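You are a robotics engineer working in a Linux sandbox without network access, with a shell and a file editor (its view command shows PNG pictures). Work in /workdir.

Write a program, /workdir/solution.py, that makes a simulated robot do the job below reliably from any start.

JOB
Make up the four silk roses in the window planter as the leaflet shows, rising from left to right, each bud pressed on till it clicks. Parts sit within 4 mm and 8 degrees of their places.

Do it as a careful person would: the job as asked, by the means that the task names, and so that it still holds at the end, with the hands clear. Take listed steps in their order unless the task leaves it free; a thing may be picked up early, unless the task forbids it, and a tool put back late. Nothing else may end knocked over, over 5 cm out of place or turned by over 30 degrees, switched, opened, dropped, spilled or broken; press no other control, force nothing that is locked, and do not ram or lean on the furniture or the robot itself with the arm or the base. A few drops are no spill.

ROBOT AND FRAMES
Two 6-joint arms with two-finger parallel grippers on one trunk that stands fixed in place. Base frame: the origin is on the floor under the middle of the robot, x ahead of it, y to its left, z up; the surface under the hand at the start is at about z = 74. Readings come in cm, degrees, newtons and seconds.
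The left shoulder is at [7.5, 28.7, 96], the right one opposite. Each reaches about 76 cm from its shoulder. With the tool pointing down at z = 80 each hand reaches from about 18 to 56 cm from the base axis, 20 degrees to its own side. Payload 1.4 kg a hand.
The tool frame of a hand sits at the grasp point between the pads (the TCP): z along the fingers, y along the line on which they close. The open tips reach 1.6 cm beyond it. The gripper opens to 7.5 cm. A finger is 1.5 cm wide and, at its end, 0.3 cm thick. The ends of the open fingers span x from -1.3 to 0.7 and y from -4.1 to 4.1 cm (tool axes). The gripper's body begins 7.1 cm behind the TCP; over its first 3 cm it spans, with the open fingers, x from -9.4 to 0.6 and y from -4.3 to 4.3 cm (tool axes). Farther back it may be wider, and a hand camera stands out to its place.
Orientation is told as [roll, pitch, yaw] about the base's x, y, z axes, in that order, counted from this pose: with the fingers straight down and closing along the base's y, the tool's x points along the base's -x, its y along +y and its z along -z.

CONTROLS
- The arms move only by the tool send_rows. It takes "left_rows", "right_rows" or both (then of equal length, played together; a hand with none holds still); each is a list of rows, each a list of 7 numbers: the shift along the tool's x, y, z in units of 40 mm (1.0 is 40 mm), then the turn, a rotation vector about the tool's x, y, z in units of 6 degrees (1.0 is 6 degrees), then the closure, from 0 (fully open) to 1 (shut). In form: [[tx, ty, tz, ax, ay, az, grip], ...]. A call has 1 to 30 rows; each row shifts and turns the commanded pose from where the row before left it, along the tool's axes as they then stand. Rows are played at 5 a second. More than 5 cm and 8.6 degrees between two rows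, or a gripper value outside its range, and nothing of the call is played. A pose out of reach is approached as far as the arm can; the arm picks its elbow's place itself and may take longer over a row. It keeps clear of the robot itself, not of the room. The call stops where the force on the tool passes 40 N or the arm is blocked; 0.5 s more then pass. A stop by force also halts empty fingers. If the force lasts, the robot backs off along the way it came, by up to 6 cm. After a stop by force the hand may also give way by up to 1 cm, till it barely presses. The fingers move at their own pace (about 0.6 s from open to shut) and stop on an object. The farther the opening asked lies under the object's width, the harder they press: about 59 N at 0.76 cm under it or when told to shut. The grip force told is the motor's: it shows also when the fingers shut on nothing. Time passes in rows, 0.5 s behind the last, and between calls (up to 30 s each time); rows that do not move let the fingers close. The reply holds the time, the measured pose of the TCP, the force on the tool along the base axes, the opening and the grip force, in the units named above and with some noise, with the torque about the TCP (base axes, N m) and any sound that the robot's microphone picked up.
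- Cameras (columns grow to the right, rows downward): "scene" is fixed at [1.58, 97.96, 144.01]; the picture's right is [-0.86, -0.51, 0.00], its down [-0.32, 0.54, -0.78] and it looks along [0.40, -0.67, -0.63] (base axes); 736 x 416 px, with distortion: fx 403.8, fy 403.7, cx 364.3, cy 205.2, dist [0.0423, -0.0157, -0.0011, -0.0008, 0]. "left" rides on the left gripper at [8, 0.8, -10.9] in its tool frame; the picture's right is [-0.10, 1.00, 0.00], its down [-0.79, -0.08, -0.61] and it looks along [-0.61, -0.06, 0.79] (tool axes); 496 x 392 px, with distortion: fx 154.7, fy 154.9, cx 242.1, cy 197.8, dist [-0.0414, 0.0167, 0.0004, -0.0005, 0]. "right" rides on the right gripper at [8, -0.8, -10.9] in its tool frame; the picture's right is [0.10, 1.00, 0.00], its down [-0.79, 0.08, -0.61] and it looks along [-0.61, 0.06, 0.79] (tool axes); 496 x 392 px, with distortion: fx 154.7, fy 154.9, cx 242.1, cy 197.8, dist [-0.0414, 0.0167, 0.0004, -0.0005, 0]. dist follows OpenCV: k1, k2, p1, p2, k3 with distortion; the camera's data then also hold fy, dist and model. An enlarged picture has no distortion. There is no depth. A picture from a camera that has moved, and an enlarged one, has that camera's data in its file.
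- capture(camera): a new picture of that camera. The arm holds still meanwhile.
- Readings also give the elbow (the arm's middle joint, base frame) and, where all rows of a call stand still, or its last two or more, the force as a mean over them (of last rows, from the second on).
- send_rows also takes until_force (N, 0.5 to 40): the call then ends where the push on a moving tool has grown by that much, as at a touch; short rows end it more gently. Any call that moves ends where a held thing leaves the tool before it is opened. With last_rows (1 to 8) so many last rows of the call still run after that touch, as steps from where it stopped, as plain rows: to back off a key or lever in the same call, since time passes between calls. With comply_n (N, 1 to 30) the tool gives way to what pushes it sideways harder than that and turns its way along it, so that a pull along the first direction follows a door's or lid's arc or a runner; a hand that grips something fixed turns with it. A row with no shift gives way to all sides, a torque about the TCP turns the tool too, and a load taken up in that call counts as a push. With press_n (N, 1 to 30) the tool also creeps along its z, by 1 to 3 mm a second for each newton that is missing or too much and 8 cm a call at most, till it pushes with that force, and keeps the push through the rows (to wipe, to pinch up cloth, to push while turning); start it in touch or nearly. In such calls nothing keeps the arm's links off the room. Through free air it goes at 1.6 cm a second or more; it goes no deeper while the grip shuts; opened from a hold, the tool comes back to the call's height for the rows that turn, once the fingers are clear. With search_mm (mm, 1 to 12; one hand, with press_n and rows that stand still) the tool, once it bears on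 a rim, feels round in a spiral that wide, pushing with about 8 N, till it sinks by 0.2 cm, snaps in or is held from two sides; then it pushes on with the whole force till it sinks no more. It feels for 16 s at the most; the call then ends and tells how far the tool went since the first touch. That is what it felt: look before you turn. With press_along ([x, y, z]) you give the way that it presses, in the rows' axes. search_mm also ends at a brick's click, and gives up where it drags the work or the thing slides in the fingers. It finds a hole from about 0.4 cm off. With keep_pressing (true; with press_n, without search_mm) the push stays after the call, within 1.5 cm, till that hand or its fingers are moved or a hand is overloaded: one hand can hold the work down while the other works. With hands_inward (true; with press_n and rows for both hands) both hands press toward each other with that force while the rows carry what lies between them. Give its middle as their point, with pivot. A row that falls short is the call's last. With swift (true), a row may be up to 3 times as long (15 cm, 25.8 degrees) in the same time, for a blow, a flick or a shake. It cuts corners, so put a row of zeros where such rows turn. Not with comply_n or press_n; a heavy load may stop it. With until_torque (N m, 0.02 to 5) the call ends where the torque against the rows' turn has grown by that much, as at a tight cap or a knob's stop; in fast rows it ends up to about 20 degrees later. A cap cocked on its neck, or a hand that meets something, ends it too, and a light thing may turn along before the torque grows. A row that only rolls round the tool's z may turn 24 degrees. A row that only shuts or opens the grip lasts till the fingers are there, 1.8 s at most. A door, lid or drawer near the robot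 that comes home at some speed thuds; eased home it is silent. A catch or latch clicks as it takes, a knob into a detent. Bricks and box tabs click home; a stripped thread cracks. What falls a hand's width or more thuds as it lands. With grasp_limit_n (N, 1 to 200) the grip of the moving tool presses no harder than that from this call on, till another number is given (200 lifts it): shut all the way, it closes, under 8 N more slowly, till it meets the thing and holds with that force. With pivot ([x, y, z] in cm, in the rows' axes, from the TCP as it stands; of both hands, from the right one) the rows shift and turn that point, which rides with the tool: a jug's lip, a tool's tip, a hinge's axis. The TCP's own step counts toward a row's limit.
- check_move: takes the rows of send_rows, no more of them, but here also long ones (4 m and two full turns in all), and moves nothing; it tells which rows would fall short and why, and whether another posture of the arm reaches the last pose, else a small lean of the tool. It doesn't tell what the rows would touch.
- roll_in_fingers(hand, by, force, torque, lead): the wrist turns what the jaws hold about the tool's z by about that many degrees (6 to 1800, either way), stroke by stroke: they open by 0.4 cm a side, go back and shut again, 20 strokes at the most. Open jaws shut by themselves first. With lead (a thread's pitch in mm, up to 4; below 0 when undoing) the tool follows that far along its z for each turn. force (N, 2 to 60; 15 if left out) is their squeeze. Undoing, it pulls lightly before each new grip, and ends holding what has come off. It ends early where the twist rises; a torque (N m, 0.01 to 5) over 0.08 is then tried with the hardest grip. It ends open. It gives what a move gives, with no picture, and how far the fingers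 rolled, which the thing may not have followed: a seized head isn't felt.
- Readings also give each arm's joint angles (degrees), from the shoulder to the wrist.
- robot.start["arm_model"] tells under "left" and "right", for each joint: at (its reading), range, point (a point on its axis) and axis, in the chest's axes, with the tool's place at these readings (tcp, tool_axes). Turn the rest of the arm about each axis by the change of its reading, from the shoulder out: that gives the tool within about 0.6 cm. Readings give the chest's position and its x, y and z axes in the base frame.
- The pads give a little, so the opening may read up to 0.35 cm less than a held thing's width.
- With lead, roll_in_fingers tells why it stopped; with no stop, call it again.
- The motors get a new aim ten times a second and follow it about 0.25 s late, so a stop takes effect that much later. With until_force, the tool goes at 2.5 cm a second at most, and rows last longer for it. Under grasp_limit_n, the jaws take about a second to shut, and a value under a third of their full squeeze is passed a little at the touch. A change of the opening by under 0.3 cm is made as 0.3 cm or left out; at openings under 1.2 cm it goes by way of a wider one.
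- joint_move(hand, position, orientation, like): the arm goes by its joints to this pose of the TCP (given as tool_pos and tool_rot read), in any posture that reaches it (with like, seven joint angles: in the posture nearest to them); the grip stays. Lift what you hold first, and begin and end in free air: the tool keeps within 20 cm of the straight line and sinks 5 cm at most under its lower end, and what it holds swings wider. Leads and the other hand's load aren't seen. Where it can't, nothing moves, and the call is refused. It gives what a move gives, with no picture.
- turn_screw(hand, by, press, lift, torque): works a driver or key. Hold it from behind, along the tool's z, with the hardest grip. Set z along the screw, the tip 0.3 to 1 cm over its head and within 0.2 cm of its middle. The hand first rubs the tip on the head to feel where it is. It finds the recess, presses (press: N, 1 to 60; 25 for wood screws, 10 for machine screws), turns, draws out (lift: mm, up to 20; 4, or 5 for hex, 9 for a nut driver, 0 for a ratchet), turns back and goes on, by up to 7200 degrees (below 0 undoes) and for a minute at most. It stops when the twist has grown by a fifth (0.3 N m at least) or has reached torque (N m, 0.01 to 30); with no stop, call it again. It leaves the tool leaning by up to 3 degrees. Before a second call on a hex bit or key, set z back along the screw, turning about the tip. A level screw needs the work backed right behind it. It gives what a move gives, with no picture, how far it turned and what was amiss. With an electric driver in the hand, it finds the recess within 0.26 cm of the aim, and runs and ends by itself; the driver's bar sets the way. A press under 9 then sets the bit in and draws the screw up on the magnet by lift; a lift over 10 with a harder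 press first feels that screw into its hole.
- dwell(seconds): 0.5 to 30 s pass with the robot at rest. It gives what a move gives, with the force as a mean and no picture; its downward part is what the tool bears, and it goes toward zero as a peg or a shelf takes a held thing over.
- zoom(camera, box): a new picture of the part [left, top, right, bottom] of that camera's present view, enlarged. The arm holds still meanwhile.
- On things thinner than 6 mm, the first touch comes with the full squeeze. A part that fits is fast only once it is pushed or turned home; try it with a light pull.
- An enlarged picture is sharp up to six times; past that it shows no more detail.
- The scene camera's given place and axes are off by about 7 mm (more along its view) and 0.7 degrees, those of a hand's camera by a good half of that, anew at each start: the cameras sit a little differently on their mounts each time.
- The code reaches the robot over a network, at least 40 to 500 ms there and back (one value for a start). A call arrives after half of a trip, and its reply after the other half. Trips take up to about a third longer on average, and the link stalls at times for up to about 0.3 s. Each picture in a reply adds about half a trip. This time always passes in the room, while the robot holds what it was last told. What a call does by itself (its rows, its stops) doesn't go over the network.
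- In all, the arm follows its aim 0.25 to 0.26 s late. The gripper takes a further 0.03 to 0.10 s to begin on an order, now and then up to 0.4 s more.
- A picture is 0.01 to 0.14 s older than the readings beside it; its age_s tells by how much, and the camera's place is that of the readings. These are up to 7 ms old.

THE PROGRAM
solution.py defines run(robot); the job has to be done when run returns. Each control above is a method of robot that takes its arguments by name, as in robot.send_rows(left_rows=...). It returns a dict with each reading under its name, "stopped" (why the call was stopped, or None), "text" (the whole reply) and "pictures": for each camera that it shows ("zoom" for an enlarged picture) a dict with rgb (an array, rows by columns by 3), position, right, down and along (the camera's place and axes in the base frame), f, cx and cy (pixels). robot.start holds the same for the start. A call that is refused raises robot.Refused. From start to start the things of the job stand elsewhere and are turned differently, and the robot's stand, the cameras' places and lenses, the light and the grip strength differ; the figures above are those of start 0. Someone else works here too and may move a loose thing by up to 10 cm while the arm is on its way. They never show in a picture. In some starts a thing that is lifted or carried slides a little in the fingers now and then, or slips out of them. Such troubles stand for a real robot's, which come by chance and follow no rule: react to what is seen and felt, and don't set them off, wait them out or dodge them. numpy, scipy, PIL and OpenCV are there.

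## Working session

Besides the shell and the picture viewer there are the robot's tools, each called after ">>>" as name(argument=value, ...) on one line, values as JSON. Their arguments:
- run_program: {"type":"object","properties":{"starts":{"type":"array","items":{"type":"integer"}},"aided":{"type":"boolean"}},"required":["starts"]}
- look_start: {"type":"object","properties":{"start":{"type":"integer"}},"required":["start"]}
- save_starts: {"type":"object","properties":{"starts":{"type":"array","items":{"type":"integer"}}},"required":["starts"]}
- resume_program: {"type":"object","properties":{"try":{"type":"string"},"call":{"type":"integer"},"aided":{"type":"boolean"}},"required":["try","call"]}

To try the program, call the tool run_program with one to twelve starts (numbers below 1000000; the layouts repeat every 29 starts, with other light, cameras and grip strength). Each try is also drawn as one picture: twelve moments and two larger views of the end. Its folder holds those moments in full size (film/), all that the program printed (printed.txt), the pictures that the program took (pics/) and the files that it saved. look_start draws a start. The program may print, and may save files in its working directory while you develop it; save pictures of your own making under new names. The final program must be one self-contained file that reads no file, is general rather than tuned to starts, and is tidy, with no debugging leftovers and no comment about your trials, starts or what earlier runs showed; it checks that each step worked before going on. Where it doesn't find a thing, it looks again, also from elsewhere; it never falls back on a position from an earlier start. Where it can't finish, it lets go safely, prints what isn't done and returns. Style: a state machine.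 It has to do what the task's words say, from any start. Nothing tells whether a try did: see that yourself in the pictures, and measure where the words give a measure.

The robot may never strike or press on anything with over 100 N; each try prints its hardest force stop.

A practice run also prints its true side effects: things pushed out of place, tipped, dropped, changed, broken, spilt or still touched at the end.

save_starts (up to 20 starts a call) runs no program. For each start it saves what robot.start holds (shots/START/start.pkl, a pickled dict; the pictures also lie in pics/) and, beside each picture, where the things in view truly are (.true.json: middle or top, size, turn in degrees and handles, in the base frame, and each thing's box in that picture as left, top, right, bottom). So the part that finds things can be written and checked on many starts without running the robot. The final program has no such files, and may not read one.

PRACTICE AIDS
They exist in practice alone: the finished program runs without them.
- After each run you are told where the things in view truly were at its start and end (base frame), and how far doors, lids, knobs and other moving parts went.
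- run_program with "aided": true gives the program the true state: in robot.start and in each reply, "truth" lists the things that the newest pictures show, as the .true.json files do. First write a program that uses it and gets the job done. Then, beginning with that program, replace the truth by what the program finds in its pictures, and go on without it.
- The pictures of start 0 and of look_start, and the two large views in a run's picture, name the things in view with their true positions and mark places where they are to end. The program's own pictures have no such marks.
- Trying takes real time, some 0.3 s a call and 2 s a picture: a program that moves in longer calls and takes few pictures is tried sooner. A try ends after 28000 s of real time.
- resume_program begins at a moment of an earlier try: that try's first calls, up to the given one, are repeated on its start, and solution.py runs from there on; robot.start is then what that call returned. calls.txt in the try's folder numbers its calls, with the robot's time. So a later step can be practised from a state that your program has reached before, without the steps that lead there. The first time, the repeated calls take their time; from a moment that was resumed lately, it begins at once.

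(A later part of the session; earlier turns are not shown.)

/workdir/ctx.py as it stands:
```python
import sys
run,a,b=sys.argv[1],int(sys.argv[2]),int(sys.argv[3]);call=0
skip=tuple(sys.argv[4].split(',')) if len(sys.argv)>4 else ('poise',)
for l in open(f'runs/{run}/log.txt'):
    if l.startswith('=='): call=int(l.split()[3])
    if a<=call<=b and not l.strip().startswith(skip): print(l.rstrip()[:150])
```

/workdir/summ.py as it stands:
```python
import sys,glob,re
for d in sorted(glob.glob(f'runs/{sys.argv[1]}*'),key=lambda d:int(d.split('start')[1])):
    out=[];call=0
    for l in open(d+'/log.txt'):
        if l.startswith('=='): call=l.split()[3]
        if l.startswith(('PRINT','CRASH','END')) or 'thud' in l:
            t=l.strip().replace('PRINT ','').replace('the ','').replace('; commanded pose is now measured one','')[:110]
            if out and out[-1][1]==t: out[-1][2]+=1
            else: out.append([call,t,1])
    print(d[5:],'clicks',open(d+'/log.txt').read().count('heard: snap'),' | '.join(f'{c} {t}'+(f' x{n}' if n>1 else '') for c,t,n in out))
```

>>> run_program(starts=[140,141,142,143,144,145,146,147,148,149,150,151])

```text
start 140: the program ran to its end; ended at 1801 s after 861 calls; force stops 0; side effects: none; picture: runs/030_start140/film.png
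truly, at the start (base frame, cm): window planter middle [52.1, 24.6, 76.5], turned -94.0 degrees; short rose stem middle [60.5, 54.9, 81.4], turned -58.0 degrees; leaf sprig middle [41.2, 70.9, 75.0], turned 126.0 degrees; rose calyx middle [32.7, 20.2, 74.8], turned -152.0 degrees; yellow petal ring middle [67.9, -0.9, 75.2], turned -80.0 degrees; middle rose stem middle [55.8, 62.6, 82.4], turned -58.0 degrees; leaf sprig middle [62.0, 41.9, 76.0], turned -10.0 degrees; rose calyx middle [32.9, 60.5, 74.8], turned -49.0 degrees; pink petal ring middle [30.3, -0.8, 75.2], turned 161.0 degrees; tall rose stem middle [62.9, 51.1, 83.4], turned -58.0 degrees; leaf sprig middle [40.7, 50.4, 77.2], turned -5.0 degrees; rose calyx middle [41.7, 20.1, 74.8], turned 128.0 degrees; red petal ring middle [47.6, 1.9, 75.2], turned 0.0 degrees; tallest rose stem middle [58.2, 58.7, 84.4], turned -58.0 degrees; leaf sprig middle [30.5, 42.3, 76.0], turned 13.0 degrees; rose calyx middle [56.9, 3.6, 74.8], turned 41.0 degrees
truly, at the end (base frame, cm): window planter middle [52.1, 24.6, 76.5], turned -94.0 degrees; short rose stem middle [53.0, 36.6, 82.0], turned -57.0 degrees; leaf sprig middle [51.2, 12.6, 89.2], turned 136.0 degrees; rose calyx middle [51.7, 20.5, 90.0], turned -136.0 degrees; yellow petal ring middle [53.1, 36.5, 88.0], turned -21.0 degrees; middle rose stem middle [52.4, 28.6, 83.0], turned -72.0 degrees; leaf sprig middle [51.8, 20.5, 87.2], turned -45.0 degrees; rose calyx middle [52.5, 28.5, 88.0], turned -56.0 degrees; pink petal ring middle [52.4, 28.6, 90.0], turned -103.0 degrees; tall rose stem middle [51.8, 20.6, 84.0], turned -66.0 degrees; leaf sprig middle [53.0, 36.5, 83.2], turned -43.0 degrees; rose calyx middle [51.2, 12.8, 92.0], turned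 96.0 degrees; red petal ring middle [51.8, 20.6, 92.0], turned 23.0 degrees; tallest rose stem middle [51.2, 12.6, 85.0], turned -110.0 degrees; leaf sprig middle [52.4, 28.6, 85.2], turned -48.0 degrees; rose calyx middle [53.1, 36.7, 86.0], turned 64.0 degrees

start 141: the program ran to its end; ended at 1978 s after 813 calls; force stops 0; side effects: none; picture: runs/030_start141/film.png
truly, at the start (base frame, cm): window planter middle [52.5, 21.9, 76.5], turned -73.0 degrees; short rose stem middle [52.5, 50.0, 81.4], turned -82.0 degrees; leaf sprig middle [35.7, 55.8, 77.2], turned 151.0 degrees; rose calyx middle [36.9, 12.8, 74.8], turned -178.0 degrees; yellow petal ring middle [46.0, -17.9, 75.2], turned -102.0 degrees; middle rose stem middle [51.3, 58.9, 82.4], turned -82.0 degrees; leaf sprig middle [24.1, 38.2, 76.0], turned 29.0 degrees; rose calyx middle [37.1, 36.8, 74.8], turned 5.0 degrees; pink petal ring middle [48.2, -8.2, 75.2], turned -31.0 degrees; tall rose stem middle [53.1, 45.5, 83.4], turned -82.0 degrees; leaf sprig middle [44.4, 64.3, 76.0], turned -4.0 degrees; rose calyx middle [27.2, 48.1, 74.8], turned -64.0 degrees; red petal ring middle [48.7, 0.9, 75.2], turned 2.0 degrees; tallest rose stem middle [51.9, 54.5, 84.4], turned -82.0 degrees; leaf sprig middle [61.3, 54.3, 76.0], turned -13.0 degrees; rose calyx middle [37.3, 20.9, 74.8], turned 109.0 degrees
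truly, at the end (base frame, cm): window planter middle [52.5, 21.9, 76.5], turned -73.0 degrees; short rose stem middle [48.9, 33.3, 82.0], turned -75.0 degrees; leaf sprig middle [51.4, 25.7, 85.2], turned 158.0 degrees; rose calyx middle [48.8, 33.3, 86.0], turned -174.0 degrees; yellow petal ring middle [48.9, 33.3, 88.0], turned -9.0 degrees; middle rose stem middle [51.3, 25.7, 83.0], turned -108.0 degrees; leaf sprig middle [56.1, 10.4, 89.2], turned -23.0 degrees; rose calyx middle [56.3, 10.4, 92.0], turned -5.0 degrees; pink petal ring middle [51.4, 25.7, 90.0], turned 8.0 degrees; tall rose stem middle [53.6, 18.0, 84.0], turned -110.0 degrees; leaf sprig middle [49.0, 33.3, 83.2], turned -23.0 degrees; rose calyx middle [53.5, 18.0, 90.0], turned -173.0 degrees; red petal ring middle [53.7, 18.0, 92.0], turned 18.0 degrees; tallest rose stem middle [56.1, 10.4, 85.0], turned -134.0 degrees; leaf sprig middle [53.7, 18.0, 87.2], turned -23.0 degrees; rose calyx middle [51.4, 25.8, 88.0], turned 78.0 degrees

start 142: the program ran to its end; ended at 1918 s after 922 calls; force stops 0; side effects: none; picture: runs/030_start142/film.png
truly, at the start (base frame, cm): window planter middle [42.7, 19.3, 76.5], turned -90.0 degrees; short rose stem middle [45.8, 48.5, 81.4], turned -91.0 degrees; leaf sprig middle [21.1, 52.7, 76.0], turned 38.0 degrees; rose calyx middle [52.3, 40.0, 74.8], turned 79.0 degrees; yellow petal ring middle [46.7, -4.5, 75.2], turned 96.0 degrees; middle rose stem middle [46.0, 57.5, 82.4], turned -91.0 degrees; leaf sprig middle [45.3, 65.3, 76.0], turned 101.0 degrees; rose calyx middle [53.9, 4.7, 74.8], turned -47.0 degrees; pink petal ring middle [38.2, -22.3, 75.2], turned -121.0 degrees; tall rose stem middle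 [45.7, 44.0, 83.4], turned -91.0 degrees; leaf sprig middle [39.7, 50.0, 76.0], turned -1.0 degrees; rose calyx middle [41.6, -11.0, 74.8], turned -7.0 degrees; red petal ring middle [50.3, -25.3, 75.2], turned 174.0 degrees; tallest rose stem middle [45.9, 53.0, 84.4], turned -91.0 degrees; leaf sprig middle [54.8, 58.3, 76.0], turned -140.0 degrees; rose calyx middle [33.3, 28.0, 74.8], turned 170.0 degrees
truly, at the end (base frame, cm): window planter middle [42.7, 19.3, 76.5], turned -90.0 degrees; short rose stem middle [42.7, 31.3, 82.0], turned -51.0 degrees; leaf sprig middle [42.8, 7.2, 89.2], turned -40.0 degrees; rose calyx middle [42.9, 7.5, 92.0], turned 61.0 degrees; yellow petal ring middle [42.7, 31.3, 88.0], turned 87.0 degrees; middle rose stem middle [42.8, 23.3, 83.0], turned -77.0 degrees; leaf sprig middle [42.8, 15.3, 87.2], turned -40.0 degrees; rose calyx middle [42.9, 23.3, 88.0], turned 13.0 degrees; pink petal ring middle [42.8, 23.2, 90.0], turned -40.0 degrees; tall rose stem middle [42.7, 15.3, 84.0], turned -178.0 degrees; leaf sprig middle [42.7, 31.3, 83.2], turned -40.0 degrees; rose calyx middle [42.7, 31.4, 86.0], turned 83.0 degrees; red petal ring middle [42.8, 15.3, 92.0], turned -93.0 degrees; tallest rose stem middle [42.8, 7.3, 85.0], turned -170.0 degrees; leaf sprig middle [42.8, 23.3, 85.2], turned 140.0 degrees; rose calyx middle [42.6, 15.1, 90.0], turned -142.0 degrees

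start 143: the program ran to its end; ended at 1909 s after 899 calls; force stops 0; side effects: none; picture: runs/030_start143/film.png
truly, at the start (base frame, cm): window planter middle [46.8, 20.7, 76.5], turned -92.0 degrees; short rose stem middle [54.6, 46.8, 81.4], turned -89.0 degrees; leaf sprig middle [34.1, 42.7, 76.0], turned 111.0 degrees; rose calyx middle [33.1, 52.4, 74.8], turned 21.0 degrees; yellow petal ring middle [68.6, -16.3, 75.2], turned 164.0 degrees; middle rose stem middle [54.5, 55.8, 82.4], turned -89.0 degrees; leaf sprig middle [64.6, 59.6, 76.0], turned 22.0 degrees; rose calyx middle [31.1, -2.6, 74.8], turned 109.0 degrees; pink petal ring middle [48.9, -3.6, 75.2], turned -165.0 degrees; tall rose stem middle [54.6, 42.3, 83.4], turned -89.0 degrees; leaf sprig middle [48.0, 58.7, 75.3], turned 74.0 degrees; rose calyx middle [30.0, 17.9, 74.8], turned -85.0 degrees; red petal ring middle [42.5, -32.7, 75.2], turned -79.0 degrees; tallest rose stem middle [54.6, 51.3, 84.4], turned -89.0 degrees; leaf sprig middle [43.6, 67.8, 76.0], turned -102.0 degrees; rose calyx middle [36.7, 26.2, 76.0], turned 59.0 degrees
truly, at the end (base frame, cm): window planter middle [46.8, 20.7, 76.5], turned -92.0 degrees; short rose stem middle [47.2, 32.7, 82.0], turned -121.0 degrees; leaf sprig middle [46.9, 24.7, 85.2], turned 138.0 degrees; rose calyx middle [46.7, 16.6, 90.0], turned -108.0 degrees; yellow petal ring middle [47.2, 32.7, 88.0], turned -105.0 degrees; middle rose stem middle [46.9, 24.7, 83.0], turned -104.0 degrees; leaf sprig middle [46.7, 16.7, 87.2], turned -42.0 degrees; rose calyx middle [46.7, 24.7, 88.0], turned 165.0 degrees; pink petal ring middle [46.9, 24.7, 90.0], turned -123.0 degrees; tall rose stem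 middle [46.7, 16.7, 84.0], turned -118.0 degrees; leaf sprig middle [46.5, 8.7, 89.2], turned -42.0 degrees; rose calyx middle [47.3, 32.6, 86.0], turned -50.0 degrees; red petal ring middle [46.7, 16.7, 92.0], turned -89.0 degrees; tallest rose stem middle [46.5, 8.7, 85.0], turned -141.0 degrees; leaf sprig middle [47.2, 32.7, 83.2], turned 138.0 degrees; rose calyx middle [46.3, 8.6, 92.0], turned -120.0 degrees

start 144: the program ran to its end; ended at 1818 s after 854 calls; force stops 0; side effects: none; picture: runs/030_start144/film.png
truly, at the start (base frame, cm): window planter middle [41.4, 28.9, 76.5], turned -90.0 degrees; short rose stem middle [44.6, 58.7, 81.4], turned -86.0 degrees; leaf sprig middle [34.3, 49.0, 77.2], turned 70.0 degrees; rose calyx middle [51.1, 47.1, 74.8], turned -70.0 degrees; yellow petal ring middle [44.3, 4.9, 75.2], turned 87.0 degrees; middle rose stem middle [44.0, 67.7, 82.4], turned -86.0 degrees; leaf sprig middle [30.0, 78.4, 76.0], turned -41.0 degrees; rose calyx middle [32.5, 28.3, 74.8], turned -29.0 degrees; pink petal ring middle [30.7, -19.8, 75.2], turned 144.0 degrees; tall rose stem middle [45.0, 54.2, 83.4], turned -86.0 degrees; leaf sprig middle [24.6, 59.7, 76.0], turned 128.0 degrees; rose calyx middle [20.9, 23.7, 74.8], turned 35.0 degrees; red petal ring middle [51.3, 14.0, 75.2], turned -149.0 degrees; tallest rose stem middle [44.3, 63.2, 84.4], turned -86.0 degrees; leaf sprig middle [50.5, 34.1, 76.0], turned 177.0 degrees; rose calyx middle [18.4, 12.8, 74.8], turned -176.0 degrees
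truly, at the end (base frame, cm): window planter middle [41.4, 28.9, 76.5], turned -90.0 degrees; short rose stem middle [41.4, 40.9, 82.0], turned -54.0 degrees; leaf sprig middle [41.5, 32.9, 85.2], turned -41.0 degrees; rose calyx middle [41.6, 40.8, 86.0], turned -35.0 degrees; yellow petal ring middle [41.5, 40.9, 88.0], turned 114.0 degrees; middle rose stem middle [41.4, 32.9, 83.0], turned -70.0 degrees; leaf sprig middle [41.3, 16.8, 89.2], turned -41.0 degrees; rose calyx middle [41.5, 32.7, 88.0], turned -48.0 degrees; pink petal ring middle [41.5, 32.9, 90.0], turned -171.0 degrees; tall rose stem middle [41.3, 24.8, 84.0], turned -145.0 degrees; leaf sprig middle [41.4, 24.8, 87.2], turned 139.0 degrees; rose calyx middle [41.3, 24.6, 90.0], turned -93.0 degrees; red petal ring middle [41.4, 24.8, 92.0], turned 169.0 degrees; tallest rose stem middle [41.3, 16.9, 85.0], turned -141.0 degrees; leaf sprig middle [41.5, 40.9, 83.2], turned 141.0 degrees; rose calyx middle [41.3, 17.0, 92.0], turned 110.0 degrees

start 145: the program ran to its end; ended at 2267 s after 906 calls; force stops 0; side effects: none; picture: runs/030_start145/film.png
truly, at the start (base frame, cm): window planter middle [47.2, 25.2, 76.5], turned -91.0 degrees; short rose stem middle [50.6, 57.8, 81.4], turned -93.0 degrees; leaf sprig middle [36.5, 61.0, 77.2], turned -90.0 degrees; rose calyx middle [24.8, 14.8, 74.8], turned -109.0 degrees; yellow petal ring middle [47.3, -15.2, 75.2], turned -15.0 degrees; middle rose stem middle [51.0, 66.8, 82.4], turned -93.0 degrees; leaf sprig middle [29.6, 52.5, 75.0], turned 43.0 degrees; rose calyx middle [29.1, 44.3, 74.8], turned -94.0 degrees; pink petal ring middle [41.2, 1.7, 75.2], turned 161.0 degrees; tall rose stem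 middle [50.4, 53.3, 83.4], turned -93.0 degrees; leaf sprig middle [59.3, 57.5, 76.0], turned -145.0 degrees; rose calyx middle [57.4, 8.0, 74.8], turned 92.0 degrees; red petal ring middle [65.4, 0.5, 75.2], turned 109.0 degrees; tallest rose stem middle [50.8, 62.3, 84.4], turned -93.0 degrees; leaf sprig middle [38.1, 70.9, 76.0], turned -128.0 degrees; rose calyx middle [22.7, -9.7, 74.8], turned -5.0 degrees
truly, at the end (base frame, cm): window planter middle [47.2, 25.2, 76.5], turned -91.0 degrees; short rose stem middle [47.4, 37.2, 82.0], turned -76.0 degrees; leaf sprig middle [47.2, 29.2, 85.2], turned 138.0 degrees; rose calyx middle [47.4, 29.1, 88.0], turned -24.0 degrees; yellow petal ring middle [47.4, 37.2, 88.0], turned 64.0 degrees; middle rose stem middle [47.2, 29.2, 83.0], turned -148.0 degrees; leaf sprig middle [47.0, 13.2, 89.2], turned -41.0 degrees; rose calyx middle [47.5, 37.1, 86.0], turned -49.0 degrees; pink petal ring middle [47.3, 29.2, 90.0], turned -118.0 degrees; tall rose stem middle [47.1, 21.3, 84.0], turned -122.0 degrees; leaf sprig middle [47.1, 21.2, 87.2], turned 140.0 degrees; rose calyx middle [47.1, 21.4, 90.0], turned 82.0 degrees; red petal ring middle [47.1, 21.2, 92.0], turned 95.0 degrees; tallest rose stem middle [46.9, 13.2, 85.0], turned -153.0 degrees; leaf sprig middle [47.4, 37.1, 83.2], turned 139.0 degrees; rose calyx middle [47.0, 13.3, 92.0], turned 96.0 degrees

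start 146: the program ran to its end; ended at 2465 s after 1009 calls; force stops 0; side effects: none; picture: runs/030_start146/film.png
truly, at the start (base frame, cm): window planter middle [46.0, 23.8, 76.5], turned -94.0 degrees; short rose stem middle [56.1, 50.5, 81.4], turned -86.0 degrees; leaf sprig middle [24.9, 53.3, 76.0], turned 43.0 degrees; rose calyx middle [25.2, 5.1, 74.8], turned -77.0 degrees; yellow petal ring middle [58.1, -3.9, 75.2], turned 25.0 degrees; middle rose stem middle [55.4, 59.4, 82.4], turned -86.0 degrees; leaf sprig middle [51.2, 48.2, 75.0], turned 8.0 degrees; rose calyx middle [36.9, 13.2, 74.8], turned -92.0 degrees; pink petal ring middle [48.4, -19.0, 75.2], turned -126.0 degrees; tall rose stem middle [56.5, 46.0, 83.4], turned -86.0 degrees; leaf sprig middle [36.5, 71.1, 76.0], turned -90.0 degrees; rose calyx middle [46.3, 2.7, 74.8], turned -68.0 degrees; red petal ring middle [61.5, 17.3, 75.2], turned 165.0 degrees; tallest rose stem middle [55.8, 54.9, 84.4], turned -86.0 degrees; leaf sprig middle [55.7, 34.5, 76.0], turned 178.0 degrees; rose calyx middle [34.6, 46.4, 74.8], turned -49.0 degrees
truly, at the end (base frame, cm): window planter middle [46.0, 23.7, 76.5], turned -94.0 degrees; short rose stem middle [46.9, 35.7, 82.0], turned -60.0 degrees; leaf sprig middle [45.8, 19.7, 87.2], turned -44.0 degrees; rose calyx middle [47.1, 35.8, 86.0], turned 32.0 degrees; yellow petal ring middle [47.0, 35.7, 88.0], turned 20.0 degrees; middle rose stem middle [46.3, 27.8, 83.0], turned -132.0 degrees; leaf sprig middle [45.0, 11.8, 89.2], turned 139.0 degrees; rose calyx middle [46.5, 27.6, 88.0], turned -53.0 degrees; pink petal ring middle [46.3, 27.8, 90.0], turned -36.0 degrees; tall rose stem middle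 [45.8, 19.8, 84.0], turned -143.0 degrees; leaf sprig middle [47.0, 35.7, 83.2], turned 136.0 degrees; rose calyx middle [45.8, 19.6, 90.0], turned -96.0 degrees; red petal ring middle [45.8, 19.7, 92.0], turned -145.0 degrees; tallest rose stem middle [45.0, 11.8, 85.0], turned -127.0 degrees; leaf sprig middle [46.4, 27.7, 85.2], turned 135.0 degrees; rose calyx middle [45.1, 11.7, 92.0], turned -77.0 degrees

start 147: the program ran to its end; ended at 1824 s after 804 calls; force stops 0; side effects: none; picture: runs/030_start147/film.png
truly, at the start (base frame, cm): window planter middle [38.8, 18.2, 76.5], turned -85.0 degrees; short rose stem middle [54.3, 50.0, 81.4], turned -119.0 degrees; leaf sprig middle [33.2, 58.7, 77.2], turned -79.0 degrees; rose calyx middle [20.1, 27.1, 74.8], turned 102.0 degrees; yellow petal ring middle [48.0, -12.8, 75.2], turned 85.0 degrees; middle rose stem middle [58.7, 57.8, 82.4], turned -119.0 degrees; leaf sprig middle [22.0, 49.6, 76.0], turned 97.0 degrees; rose calyx middle [51.7, 33.4, 74.8], turned 19.0 degrees; pink petal ring middle [37.4, -19.8, 75.2], turned -110.0 degrees; tall rose stem middle [52.1, 46.1, 83.4], turned -119.0 degrees; leaf sprig middle [37.4, 69.1, 76.0], turned -50.0 degrees; rose calyx middle [54.3, 7.0, 74.8], turned -33.0 degrees; red petal ring middle [55.8, -3.3, 75.2], turned -86.0 degrees; tallest rose stem middle [56.5, 53.9, 84.4], turned -119.0 degrees; leaf sprig middle [23.7, 46.8, 75.0], turned 136.0 degrees; rose calyx middle [51.9, 18.1, 74.8], turned -2.0 degrees
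truly, at the end (base frame, cm): window planter middle [38.8, 18.2, 76.5], turned -85.0 degrees; short rose stem middle [37.8, 30.1, 82.0], turned -157.0 degrees; leaf sprig middle [38.6, 22.2, 85.2], turned 145.0 degrees; rose calyx middle [40.0, 6.1, 92.0], turned -45.0 degrees; yellow petal ring middle [37.9, 30.1, 88.0], turned 177.0 degrees; middle rose stem middle [38.5, 22.2, 83.0], turned -84.0 degrees; leaf sprig middle [39.2, 14.2, 87.2], turned -36.0 degrees; rose calyx middle [39.3, 14.4, 90.0], turned 31.0 degrees; pink petal ring middle [38.6, 22.2, 90.0], turned -124.0 degrees; tall rose stem middle [39.2, 14.3, 84.0], turned -144.0 degrees; leaf sprig middle [37.9, 30.2, 83.2], turned -34.0 degrees; rose calyx middle [38.0, 30.2, 86.0], turned 41.0 degrees; red petal ring middle [39.2, 14.3, 92.0], turned -68.0 degrees; leaf sprig middle [39.9, 6.2, 89.2], turned 145.0 degrees; rose calyx middle [38.7, 22.3, 88.0], turned 42.0 degrees; purple petal ring middle [39.9, 6.3, 94.0], turned 177.0 degrees

start 148: the program ran to its end; ended at 1773 s after 810 calls; force stops 0; side effects: none; picture: runs/030_start148/film.png
truly, at the start (base frame, cm): window planter middle [41.9, 19.8, 76.5], turned -91.0 degrees; short rose stem middle [44.3, 48.6, 81.4], turned -79.0 degrees; leaf sprig middle [21.7, 62.4, 76.0], turned 111.0 degrees; rose calyx middle [18.4, -0.7, 74.8], turned 143.0 degrees; yellow petal ring middle [51.9, -1.6, 75.2], turned -78.0 degrees; leaf sprig middle [52.5, 28.8, 76.0], turned 89.0 degrees; rose calyx middle [20.5, 16.0, 74.8], turned -152.0 degrees; pink petal ring middle [54.9, -25.5, 75.2], turned -1.0 degrees; tall rose stem middle [45.2, 44.2, 83.4], turned -79.0 degrees; leaf sprig middle [43.0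, 67.8, 76.0], turned 1.0 degrees; rose calyx middle [19.7, 6.8, 74.8], turned 111.0 degrees; red petal ring middle [22.0, -27.0, 75.2], turned -4.0 degrees; tallest rose stem middle [43.5, 53.1, 84.4], turned -79.0 degrees; leaf sprig middle [54.2, 48.1, 76.0], turned 160.0 degrees; rose calyx middle [32.4, 8.9, 74.8], turned -27.0 degrees; purple petal ring middle [39.2, -9.1, 75.2], turned -154.0 degrees
truly, at the end (base frame, cm): window planter middle [41.9, 19.8, 76.5], turned -91.0 degrees; short rose stem middle [42.1, 31.7, 82.0], turned -147.0 degrees; leaf sprig middle [41.6, 7.8, 89.2], turned -41.0 degrees; rose calyx middle [41.4, 7.9, 92.0], turned 131.0 degrees; yellow petal ring middle [42.2, 31.8, 88.0], turned -109.0 degrees; middle rose stem middle [41.9, 23.7, 83.0], turned -159.0 degrees; leaf sprig middle [42.2, 31.7, 83.2], turned 138.0 degrees; rose calyx middle [41.8, 15.6, 90.0], turned -85.0 degrees; pink petal ring middle [42.0, 23.7, 90.0], turned 82.0 degrees; tall rose stem middle [41.8, 15.8, 84.0], turned 175.0 degrees; leaf sprig middle [41.8, 15.7, 87.2], turned -42.0 degrees; rose calyx middle [41.8, 23.6, 88.0], turned -145.0 degrees; red petal ring middle [41.8, 15.8, 92.0], turned -23.0 degrees; tallest rose stem middle [41.5, 7.8, 85.0], turned -157.0 degrees; leaf sprig middle [42.0, 23.8, 85.2], turned 139.0 degrees; rose calyx middle [42.3, 31.8, 86.0], turned 22.0 degrees

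start 149: the program ran to its end; ended at 1848 s after 844 calls; force stops 0; side effects: none; picture: runs/030_start149/film.png
truly, at the start (base frame, cm): window planter middle [52.6, 20.3, 76.5], turned 89.0 degrees; short rose stem middle [46.1, 53.0, 81.4], turned -92.0 degrees; leaf sprig middle [25.9, 57.6, 76.0], turned 147.0 degrees; rose calyx middle [23.9, 3.7, 74.8], turned 118.0 degrees; yellow petal ring middle [59.1, -7.6, 75.2], turned 43.0 degrees; middle rose stem middle [46.4, 62.0, 82.4], turned -92.0 degrees; leaf sprig middle [59.3, 58.8, 76.0], turned 178.0 degrees; rose calyx middle [23.3, 45.8, 74.8], turned 165.0 degrees; pink petal ring middle [42.6, -21.8, 75.2], turned -29.0 degrees; tall rose stem middle [45.9, 48.5, 83.4], turned -92.0 degrees; leaf sprig middle [43.6, 23.8, 76.0], turned -23.0 degrees; rose calyx middle [24.2, 19.2, 74.8], turned 155.0 degrees; red petal ring middle [55.2, -22.1, 75.2], turned -57.0 degrees; tallest rose stem middle [46.3, 57.5, 84.4], turned -92.0 degrees; leaf sprig middle [39.0, 67.3, 76.0], turned -11.0 degrees; rose calyx middle [35.6, 24.2, 76.0], turned 101.0 degrees
truly, at the end (base frame, cm): window planter middle [52.6, 20.3, 76.5], turned 89.0 degrees; short rose stem middle [52.8, 32.3, 82.0], turned -84.0 degrees; leaf sprig middle [52.6, 16.3, 87.2], turned 138.0 degrees; rose calyx middle [52.5, 8.4, 92.0], turned 64.0 degrees; yellow petal ring middle [52.9, 32.3, 88.0], turned 29.0 degrees; middle rose stem middle [52.7, 24.3, 83.0], turned -122.0 degrees; leaf sprig middle [52.4, 8.3, 89.2], turned 139.0 degrees; rose calyx middle [52.8, 24.4, 88.0], turned 46.0 degrees; pink petal ring middle [52.7, 24.3, 90.0], turned 55.0 degrees; tall rose stem middle [52.6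, 16.3, 84.0], turned -153.0 degrees; leaf sprig middle [52.7, 24.3, 85.2], turned -42.0 degrees; rose calyx middle [52.7, 32.2, 86.0], turned -157.0 degrees; red petal ring middle [52.6, 16.3, 92.0], turned 12.0 degrees; tallest rose stem middle [52.4, 8.3, 85.0], turned -152.0 degrees; leaf sprig middle [52.8, 32.3, 83.2], turned -41.0 degrees; rose calyx middle [52.7, 16.3, 90.0], turned -1.0 degrees

start 150: the program ran to its end; ended at 2069 s after 798 calls; force stops 0; side effects: none; picture: runs/030_start150/film.png
truly, at the start (base frame, cm): window planter middle [47.0, 15.5, 76.5], turned -110.0 degrees; short rose stem middle [46.2, 45.0, 81.4], turned -103.0 degrees; leaf sprig middle [46.2, 60.3, 76.0], turned -101.0 degrees; rose calyx middle [57.9, 38.9, 74.8], turned -159.0 degrees; yellow petal ring middle [59.1, -12.8, 75.2], turned -97.0 degrees; middle rose stem middle [48.2, 53.7, 82.4], turned -103.0 degrees; leaf sprig middle [31.1, 57.0, 76.0], turned -103.0 degrees; rose calyx middle [25.6, 18.2, 74.8], turned 177.0 degrees; pink petal ring middle [54.0, -32.2, 75.2], turned 2.0 degrees; tall rose stem middle [45.3, 40.6, 83.4], turned -103.0 degrees; leaf sprig middle [60.3, 53.9, 76.0], turned -129.0 degrees; rose calyx middle [40.6, -10.6, 74.8], turned -43.0 degrees; red petal ring middle [35.7, -37.5, 75.2], turned 120.0 degrees; tallest rose stem middle [47.2, 49.3, 84.4], turned -103.0 degrees; leaf sprig middle [27.7, 36.4, 76.0], turned -66.0 degrees; rose calyx middle [29.7, 1.7, 75.3], turned 138.0 degrees
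truly, at the end (base frame, cm): window planter middle [47.0, 15.5, 76.5], turned -110.0 degrees; short rose stem middle [51.2, 26.8, 82.0], turned -119.0 degrees; leaf sprig middle [51.2, 26.8, 83.2], turned -60.0 degrees; rose calyx middle [51.0, 26.7, 86.0], turned -163.0 degrees; yellow petal ring middle [59.1, -12.8, 75.2], turned -97.0 degrees; middle rose stem middle [48.4, 19.3, 83.0], turned -124.0 degrees; leaf sprig middle [48.4, 19.3, 85.2], turned 120.0 degrees; rose calyx middle [48.4, 19.1, 88.0], turned -104.0 degrees; pink petal ring middle [54.0, -32.2, 75.2], turned 2.0 degrees; tall rose stem middle [45.6, 11.8, 84.0], turned -165.0 degrees; leaf sprig middle [42.8, 4.4, 89.2], turned 107.0 degrees; rose calyx middle [45.8, 11.8, 90.0], turned -9.0 degrees; red petal ring middle [35.7, -37.5, 75.2], turned 120.0 degrees; leaf sprig middle [45.7, 11.8, 87.2], turned -61.0 degrees; rose calyx middle [45.3, 5.8, 79.8], turned -29.0 degrees; purple petal ring middle [44.0, -21.9, 75.2], turned 8.0 degrees

start 151: the program ran to its end; ended at 1837 s after 864 calls; force stops 0; side effects: none; picture: runs/030_start151/film.png
truly, at the start (base frame, cm): window planter middle [45.9, 25.4, 76.5], turned -98.0 degrees; short rose stem middle [47.3, 52.2, 81.4], turned -82.0 degrees; leaf sprig middle [27.0, 52.8, 76.0], turned -10.0 degrees; rose calyx middle [27.0, 44.0, 74.8], turned 2.0 degrees; yellow petal ring middle [58.0, -20.3, 75.2], turned -118.0 degrees; middle rose stem middle [46.1, 61.1, 82.4], turned -82.0 degrees; leaf sprig middle [44.8, 69.5, 76.0], turned -98.0 degrees; rose calyx middle [23.4, 13.7, 74.8], turned -23.0 degrees; pink petal ring middle [47.8, -11.9, 75.2], turned 116.0 degrees; tall rose stem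 middle [48.0, 47.7, 83.4], turned -82.0 degrees; leaf sprig middle [59.6, 53.2, 76.0], turned 68.0 degrees; rose calyx middle [59.1, 33.8, 74.8], turned 8.0 degrees; red petal ring middle [48.7, -21.2, 75.2], turned -69.0 degrees; tallest rose stem middle [46.7, 56.6, 84.4], turned -82.0 degrees; leaf sprig middle [29.0, 68.3, 76.0], turned -93.0 degrees; rose calyx middle [55.6, 21.9, 74.8], turned -5.0 degrees
truly, at the end (base frame, cm): window planter middle [45.9, 25.4, 76.5], turned -98.0 degrees; short rose stem middle [47.6, 37.3, 82.0], turned -75.0 degrees; leaf sprig middle [46.5, 29.3, 85.2], turned -49.0 degrees; rose calyx middle [47.7, 37.1, 86.0], turned -80.0 degrees; yellow petal ring middle [47.6, 37.3, 88.0], turned -98.0 degrees; middle rose stem middle [46.4, 29.3, 83.0], turned -133.0 degrees; leaf sprig middle [44.3, 13.5, 89.2], turned 132.0 degrees; rose calyx middle [46.3, 29.4, 88.0], turned 159.0 degrees; pink petal ring middle [46.5, 29.3, 90.0], turned 173.0 degrees; tall rose stem middle [45.3, 21.4, 84.0], turned -115.0 degrees; leaf sprig middle [45.4, 21.5, 87.2], turned -49.0 degrees; rose calyx middle [45.5, 21.5, 90.0], turned 37.0 degrees; red petal ring middle [45.3, 21.4, 92.0], turned -4.0 degrees; tallest rose stem middle [44.2, 13.5, 85.0], turned -144.0 degrees; leaf sprig middle [47.6, 37.3, 83.2], turned 131.0 degrees; rose calyx middle [44.3, 13.6, 92.0], turned 63.0 degrees
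```

```bash
cd /workdir; python summ.py 030 | cut -c1-200; grep -c "snap" runs/030_*/log.txt | tr '\n' ' '
```

```text
030_start140 clicks 4 312 pick: hand doesn't get down to leaf sprig x2 | 390 pick: calyx is no longer where it was | 859 All four roses are made up. | 859 END done 20 t 1801.20 cpu 159.35
030_start141 clicks 4 315 pick: calyx is no longer where it was | 739 thread: violet bud is caught 1.1 cm above its seat | 811 All four roses are made up. | 811 END done 20 t 1978.30 cpu 280.06
030_start142 clicks 4 625 thread: yellow bud is caught 1.1 cm above its seat | 713 thread: pink bud is caught 1.2 cm above its seat | 730 thread: pink bud is caught 1.1 cm above its seat | 920 All fou
030_start143 clicks 4 311 set_down: leaf sprig has not stayed as it was set down | 367 pick: fingers have missed calyx | 430 aim: calyx doesn't show in hand x2 | 543 pick: yellow petal ring is no long
030_start144 clicks 4 406 aim: place for calyx doesn't show | 415 set_down: calyx has not stayed as it was set down | 852 All four roses are made up. | 852 END done 20 t 1818.10 cpu 256.02
030_start145 clicks 4 490 aim: calyx doesn't show in hand | 646 pick: yellow bud is no longer where it was | 904 All four roses are made up. | 904 END done 20 t 2267.10 cpu 289.10
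030_start146 clicks 4 317 set_down: leaf sprig has not stayed as it was set down | 370 check: leaf sprig doesn't show on its seat | 501 pick: left arm was stopped: stopped in row 4 (left hand): held t
030_start147 clicks 4 446 aim: calyx doesn't show in hand | 802 All four roses are made up. | 802 END done 20 t 1823.80 cpu 234.39
030_start148 clicks 4 454 thread: calyx is caught 3.3 cm above its seat | 808 All four roses are made up. | 808 END done 20 t 1772.70 cpu 268.49
030_start149 clicks 4 321 pick: fingers have missed calyx | 394 aim: place for calyx doesn't show x2 | 420 aim: calyx doesn't show in hand | 483 thread: calyx is caught 2.2 cm above its seat | 842 All
030_start150 clicks 0 240 check: leaf sprig doesn't show on its seat | 278 pick: leaf sprig is no longer where it was | 468 aim: calyx doesn't show in hand | 514 thread: calyx is caught 2.7 cm above i
030_start151 clicks 4 97 aim: short stem doesn't show in hand | 281 pick: leaf sprig is no longer where it was | 862 All four roses are made up. | 862 END done 20 t 1837.00 cpu 197.21
runs/030_start140/log.txt:4 runs/030_start141/log.txt:4 runs/030_start142/log.txt:4 runs/030_start143/log.txt:4 runs/030_start144/log.txt:4 runs/030_start145/log.txt:4 runs/030_start146/log.txt:4 runs/030_start147/log.txt:4 runs/030_start148/log.txt:4 runs/030_start149/log.txt:4 runs/030_start150/log.txt:0 runs/030_start151/log.txt:4 
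```

View /workdir/runs/030_start150/film.png

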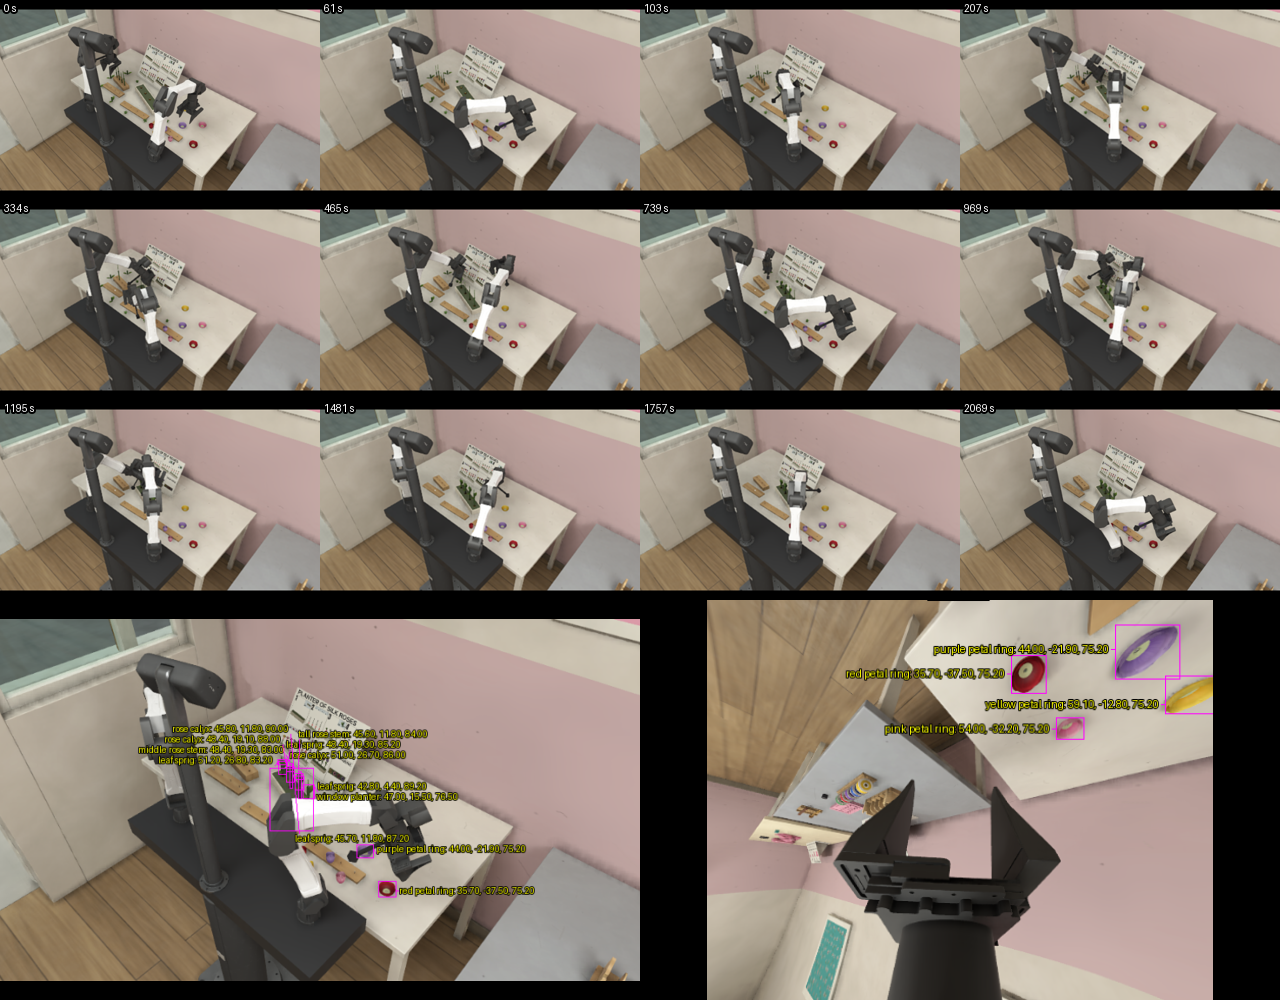

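```bash
cd /workdir; grep -n "^==\|^choose\|PRINT\|^carry\|SOUND\|slipped\|gripped\|^thread\|tremble\|^hold\|^aim\|^found\|^at grasp\|^sits\|^confirm" runs/030_start150/log.txt | sed -n '/call 4[89][0-9] /,$p' | cut -d: -f2- | cut -c1-150 | head -190
```

```text
== AIM call 480 t 1041 cpu 166 done 10
hold [ 0.68 -0.25  0.84] at [-0.22 -0.17  0.66] 3.12
aim off [ 0.31 -0.23  0.14] 0.17
== THREAD call 485 t 1051 cpu 166 done 10
thread -0.70 [ 0.03 -0.01  0.11] [0.8 0.1 1. ]
thread -1.30 [-0.08  0.   -0.09] [-0.5  0.2 -0.1]
thread -2.20 [ 0.01 -0.   -0.05] [0.1 0.4 1.9]
thread -3.70 [ 0.2  -0.08  0.25] [ 1.6 -0.5  2.1]
== RELEASE call 489 t 1058 cpu 166 done 10
== CHECK call 492 t 1063 cpu 166 done 10
sits [ 0.   -0.02 -0.  ] [ 0.25 -0.17  0.79]
== CHOOSE call 494 t 1063 cpu 167 done 11
choose calyx [29.62  1.64 75.22] tilt 65.78 left 5.14
== PICK call 494 t 1063 cpu 168 done 11
confirm <0.88 9.5/10.3 d0.15 #299> [ 0.01 -0.01 -0.01]
confirm <0.86 9.5/10.6 d0.15 #300> [ 0.05  0.05 -0.02]
confirm <0.74 8.0/10.4 d0.15 #301> [ 0.03 -0.04 -0.02]
at grasp [-0.01  0.09  0.01]
gripped 3.30 [ 0.15 -0.16  0.14]
hold [-0.85 -1.11  2.5 ] at [-0.78 -0.1   1.14] 3.30
== CARRY call 505 t 1086 cpu 168 done 11
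carry True [42.63  4.27 91.27] [0. 0. 1.] [-26.22   8.65 120.29   1.57  28.34  20.26]
== AIM call 509 t 1101 cpu 169 done 11
hold [-0.8   4.02  1.36] at [-0.94 -0.12  1.03] 3.28
aim off [-0.07  0.02 -0.16] 4.18
== THREAD call 514 t 1112 cpu 169 done 11
thread -0.70 [-0.01  0.07  0.09] [ 0.7 -0.2  0.4]
thread -1.30 [ 0.35 -0.1   0.58] [-0.1  0.9  3.6]
 tremble [ 0.29 -0.19  0.63] [-0.3  0.2  0.7]
thread -2.20 [ 0.51 -0.38  1.43] [-1.5  0.2  4.5]
 tremble [ 0.37 -0.36  1.46] [-1.5  2.1  2.2]
PRINT thread: the calyx is caught 2.7 cm above its seat
== RECOVER call 519 t 1124 cpu 169 done 11
== CARRY call 524 t 1128 cpu 170 done 11
carry True [42.63  4.27 91.27] [0. 0. 1.] [-47.14   8.62 123.12  -2.33 -35.68 -33.57]
== AIM call 529 t 1147 cpu 170 done 11
slipped 0.00 24.00 0.00 <0.83 8.6/9.8 d0.18 #315>
hold [-35.12   1.93 -16.34] at [-0.95 -0.05  1.17] 3.28
aim off [-0.03 -0.22  0.05] 7.41
PRINT aim: the calyx doesn't show in the hand
== RECOVER call 536 t 1160 cpu 171 done 11
== CARRY call 540 t 1162 cpu 171 done 11
carry True [42.63  4.27 91.27] [0. 0. 1.] [-21.89   9.49 128.15 -14.78  39.69  15.08]
== AIM call 545 t 1182 cpu 172 done 11
hold [-0.09  1.56 -0.49] at [-0.95 -0.13  1.2 ] 3.28
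aim off [0.09 0.31 0.11] 1.68
== THREAD call 549 t 1190 cpu 173 done 11
thread -0.70 [ 0.28 -0.07  0.7 ] [ 0.8 -0.7  2.7]
 tremble [0.02 0.07 0.16] [ 0.2 -0.7  0.2]
thread -1.30 [ 0.32 -0.01  0.61] [ 1.2 -0.6  2. ]
 tremble [ 0.31 -0.14  0.67] [1.1 0.1 0.2]
thread -2.20 [ 0.5  -0.36  1.44] [-1.7  0.8  4. ]
 tremble [ 0.39 -0.35  1.49] [0.2 0.7 2.5]
PRINT thread: the calyx is caught 2.7 cm above its seat
== RECOVER call 555 t 1205 cpu 173 done 11
== CARRY call 560 t 1208 cpu 173 done 11
carry False [41.22 -2.53 75.7 ] [-0.81 -0.59  0.02] [-57.77  64.3   60.82  58.64 -24.16  77.34]
== SET_DOWN call 562 t 1249 cpu 233 done 11
confirm <0.89 10.8/11.6 d0.15 #337> [-0.06  0.1   0.01]
== CHOOSE call 570 t 1262 cpu 233 done 11
choose calyx [40.52 -2.74 75.29] tilt 105.12 left 22.39
== PICK call 570 t 1262 cpu 242 done 11
confirm <0.88 10.6/11.5 d0.15 #339> [-0.02  0.08 -0.14]
confirm <0.86 10.3/11.5 d0.15 #340> [-0.13 -0.19 -0.07]
confirm <0.72 7.9/10.6 d0.15 #341> [ 0.02  0.05 -0.17]
at grasp [-0.    0.06  0.12]
gripped 3.32 [-0.38 -0.11 -0.01]
hold [-1.39 -0.48  1.84] at [-0.07 -0.09  0.8 ] 3.32
== CARRY call 581 t 1288 cpu 243 done 11
carry True [42.63  4.27 91.27] [0. 0. 1.] [-47.85   8.15 127.91 -14.33 -37.51 -23.12]
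== AIM call 586 t 1307 cpu 243 done 11
PRINT aim: the calyx doesn't show in the hand
== RECOVER call 588 t 1307 cpu 244 done 11
== CARRY call 592 t 1310 cpu 244 done 11
carry True [42.63  4.27 91.27] [0. 0. 1.] [-47.85   8.15 127.91 -14.33 -37.51 -23.12]
== AIM call 597 t 1328 cpu 244 done 11
hold [-0.63  7.25  0.61] at [-0.22 -0.02  0.82] 3.32
aim off [ 0.01 -0.39 -0.15] 7.15
hold [-0.2   3.81  0.5 ] at [-0.26  0.    0.84] 3.32
aim off [ 0.24  0.04 -0.14] 3.64
== THREAD call 607 t 1352 cpu 246 done 11
thread -0.70 [ 0.31 -0.18  0.84] [-0.5 -0.1  2.1]
 tremble [-0.06 -0.03 -0.09] [ 1.5 -2.6 -1.1]
thread -1.30 [ 0.01 -0.13  0.08] [-0.4 -0.2  1.5]
thread -2.20 [-0.08 -0.17  0.14] [ 0.1 -0.3  2.1]
thread -3.70 [ 0.01 -0.24  0.27] [0.  0.5 2. ]
== RELEASE call 612 t 1363 cpu 246 done 11
== CHECK call 615 t 1367 cpu 246 done 11
sits None None
PRINT check: the calyx doesn't show on its seat
== RECOVER call 617 t 1367 cpu 246 done 11
== CHECK call 619 t 1370 cpu 246 done 11
sits None None
PRINT check: the calyx doesn't show on its seat
== RECOVER call 622 t 1372 cpu 247 done 11
== CHECK call 624 t 1374 cpu 247 done 11
sits None None
PRINT check: the calyx doesn't show on its seat
== RECOVER call 627 t 1377 cpu 247 done 11
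== CHECK call 629 t 1379 cpu 248 done 11
sits None None
PRINT check: the calyx doesn't show on its seat
== RECOVER call 632 t 1382 cpu 248 done 11
== SEARCH call 636 t 1384 cpu 248 done 11
found calyx [45.21  3.89 79.9 ] 45.54 <0.68 7.3/9.3 2.2/4.4 2.5/2.7 2.8/4.8 d0.03 #381>
== CHOOSE call 646 t 1418 cpu 252 done 11
choose calyx [45.21  3.89 79.9 ] tilt 45.54 right 15.19
== PICK call 646 t 1418 cpu 313 done 11
confirm <0.70 5.2/6.9 d0.23 #383> [-0.23  0.03 -0.02]
confirm <0.67 6.6/9.3 d0.24 #384> [0.02 0.11 0.04]
confirm <0.84 7.5/8.5 d0.22 #385> [-0.01 -0.05 -0.03]
at grasp [-0.16  0.08 -0.14]
gripped 0.04 [0.23 0.04 0.23]
PRINT pick: the fingers have missed the calyx
== RECOVER call 654 t 1466 cpu 313 done 11
== SEARCH call 659 t 1470 cpu 313 done 11
found calyx [44.71  6.05 80.08] 52.73 <0.47 2.0/3.0 5.0/10.9 1.0/4.4 1.1/4.0 4.2/5.6 d0.03 #389>
== CHOOSE call 678 t 1527 cpu 322 done 11
choose calyx [44.71  6.05 80.08] tilt 52.73 left inf
PRINT choose: no hand can take the calyx
== RECOVER call 678 t 1527 cpu 380 done 11
== SEARCH call 682 t 1559 cpu 380 done 11
found calyx [44.68  5.79 79.59] 51.72 <0.61 6.4/7.7 2.4/4.2 0.8/4.1 5.6/8.5 d0.04 #392>
== CHOOSE call 694 t 1595 cpu 384 done 11
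choose calyx [44.68  5.79 79.59] tilt 51.72 left inf
PRINT choose: no hand can take the calyx
== RECOVER call 694 t 1595 cpu 444 done 11
== SEARCH call 698 t 1627 cpu 444 done 11
found calyx [44.79  5.9  79.79] 49.44 <0.72 8.5/10.3 4.6/8.2 1.6/2.6 6.9/8.5 d0.04 #395>
== CHOOSE call 709 t 1659 cpu 448 done 11
choose calyx [44.79  5.9  79.79] tilt 49.44 left inf
PRINT choose: no hand can take the calyx
== RECOVER call 709 t 1659 cpu 506 done 11
== SEARCH call 713 t 1692 cpu 506 done 11
found calyx [44.78  5.93 79.67] 49.57 <0.71 2.0/3.9 5.0/6.3 5.2/6.5 1.8/2.5 d0.04 #398>
== CHOOSE call 724 t 1726 cpu 510 done 11
choose calyx [44.78  5.93 79.67] tilt 49.57 left inf
PRINT choose: no hand can take the calyx
== RECOVER call 724 t 1726 cpu 557 done 11
== SEARCH call 728 t 1758 cpu 557 done 11
found calyx [44.83  5.94 79.75] 50.96 <0.67 1.4/2.3 6.7/8.0 0.8/3.8 5.6/7.1 d0.04 #401>
== CHOOSE call 738 t 1785 cpu 561 done 11
choose calyx [44.83  5.94 79.75] tilt 50.96 left inf
PRINT choose: no hand can take the calyx
== RECOVER call 738 t 1785 cpu 617 done 11
== SEARCH call 742 t 1817 cpu 618 done 11
found calyx [44.82  5.99 79.87] 50.97 <0.69 1.4/2.0 7.7/8.9 0.3/2.9 5.2/6.7 d0.05 #404>
== CHOOSE call 752 t 1856 cpu 622 done 11
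choose calyx [44.82  5.99 79.87] tilt 50.97 left inf
PRINT choose: no hand can take the calyx
== RECOVER call 752 t 1856 cpu 681 done 11
== SEARCH call 756 t 1888 cpu 681 done 11
found calyx [44.85  6.04 79.84] 51.24 <0.62 6.1/8.1 1.2/2.5 0.8/3.0 5.8/8.6 d0.04 #407>
== CHOOSE call 767 t 1925 cpu 686 done 11
choose calyx [44.85  6.04 79.84] tilt 51.24 left inf
PRINT choose: no hand can take the calyx
== RECOVER call 767 t 1925 cpu 737 done 11
== SEARCH call 771 t 1958 cpu 737 done 11
found calyx [44.82  5.91 79.78] 49.47 <0.62 1.3/3.2 5.0/7.3 5.9/7.5 1.2/3.2 6.6/10.8 d0.02 #411>
== CHOOSE call 793 t 2030 cpu 744 done 11
choose calyx [44.82  5.91 79.78] tilt 49.47 left inf
PRINT choose: no hand can take the calyx
== RECOVER call 793 t 2030 cpu 786 done 11
== CHOOSE call 797 t 2062 cpu 786 done 11
== FINISH call 797 t 2062 cpu 786 done 11
PRINT Not seen in place: calyx, yellow petal ring, pink petal ring, red petal ring, violet petal ring, yellow bud, pink bud, red bud, violet bud.
```

```bash
cd /workdir; python ctx.py 030_start150 581 617 | cut -c1-160
```

```text
== CARRY call 581 t 1288 cpu 243 done 11
carry True [42.63  4.27 91.27] [0. 0. 1.] [-47.85   8.15 127.91 -14.33 -37.51 -23.12]
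planter there <0.00 0.0/0.0 d0.15 #344>
viewpoint right 6.68 [  2.92 -20.67  10.17]
== AIM call 586 t 1307 cpu 243 done 11
 see <0.78 7.2/8.7 d0.13 #345> [0.04 0.07 0.04]
 see <0.16 0.4/2.1 d0.15 #346> [-0.12 -0.02 -0.01]
PRINT aim: the calyx doesn't show in the hand
== RECOVER call 588 t 1307 cpu 244 done 11
planter there <0.00 0.0/0.0 d0.15 #347>
planter there <0.78 5.1/6.1 d0.15 #348>
== CARRY call 592 t 1310 cpu 244 done 11
carry True [42.63  4.27 91.27] [0. 0. 1.] [-47.85   8.15 127.91 -14.33 -37.51 -23.12]
planter there <0.00 0.0/0.0 d0.15 #349>
viewpoint right 8.32 [  6.44 -19.87   5.89]
== AIM call 597 t 1328 cpu 244 done 11
 see <0.76 7.4/9.2 d0.13 #350> [0.01 0.08 0.1 ]
 see <0.58 0.8/0.8 d0.15 #351> [-0.1   0.04  0.3 ]
 measure <0.76 7.4/9.3 0.8/1.0 d0.05 #352>
hold [-0.63  7.25  0.61] at [-0.22 -0.02  0.82] 3.32
 pair <0.77 7.6/9.4 d0.13 #353> <0.95 10.2/10.2 d0.13 #354> [-0.01  0.   -0.01] [-0.03 -0.28  0.14] sight [14.25 -2.46 -6.1 ]
 pair <0.47 0.7/1.0 d0.15 #355> <0.96 12.5/12.6 d0.14 #356> [-0.06  0.06  0.33] [-0.1  -0.03  0.08] sight [ -6.69  19.55 -12.19]
 offset [ 0.04 -0.3   0.01] res 0.06
aim off [ 0.01 -0.39 -0.15] 7.15
 see <0.66 6.4/9.2 d0.13 #357> [0.   0.02 0.01]
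 see <0.58 1.0/1.1 d0.15 #358> [-0.16 -0.    0.19]
 measure <0.60 6.5/10.9 0.9/1.1 d0.06 #359>
hold [-0.2   3.81  0.5 ] at [-0.26  0.    0.84] 3.32
 pair <0.58 6.3/10.4 d0.13 #360> <0.95 10.6/10.6 d0.13 #361> [-0.01  0.    0.  ] [-0.05 -0.34  0.11] sight [14.07 -1.88 -4.3 ]
 pair <0.58 0.9/1.1 d0.15 #362> <0.96 12.6/12.6 d0.14 #363> [-0.15 -0.    0.2 ] [-0.1  -0.04  0.07] sight [ -6.72  19.52 -12.22]
 offset [ 0.16 -0.37  0.06] res 0.01
aim off [ 0.24  0.04 -0.14] 3.64
== THREAD call 607 t 1352 cpu 246 done 11
thread -0.70 [ 0.31 -0.18  0.84] [-0.5 -0.1  2.1]
 tremble [-0.06 -0.03 -0.09] [ 1.5 -2.6 -1.1]
thread -1.30 [ 0.01 -0.13  0.08] [-0.4 -0.2  1.5]
thread -2.20 [-0.08 -0.17  0.14] [ 0.1 -0.3  2.1]
thread -3.70 [ 0.01 -0.24  0.27] [0.  0.5 2. ]
== RELEASE call 612 t 1363 cpu 246 done 11
== CHECK call 615 t 1367 cpu 246 done 11
 pair <0.21 1.3/5.6 d0.15 #364> <0.80 18.3/22.3 d0.13 #365> [-0.05 -0.39  0.01] [0.02 0.28 0.17] sight [13.67 -1.67 -3.35]
 see <0.21 2.1/9.7 d0.14 #366> [0.15 0.94 1.11]
sits None None
PRINT check: the calyx doesn't show on its seat
== RECOVER call 617 t 1367 cpu 246 done 11
```

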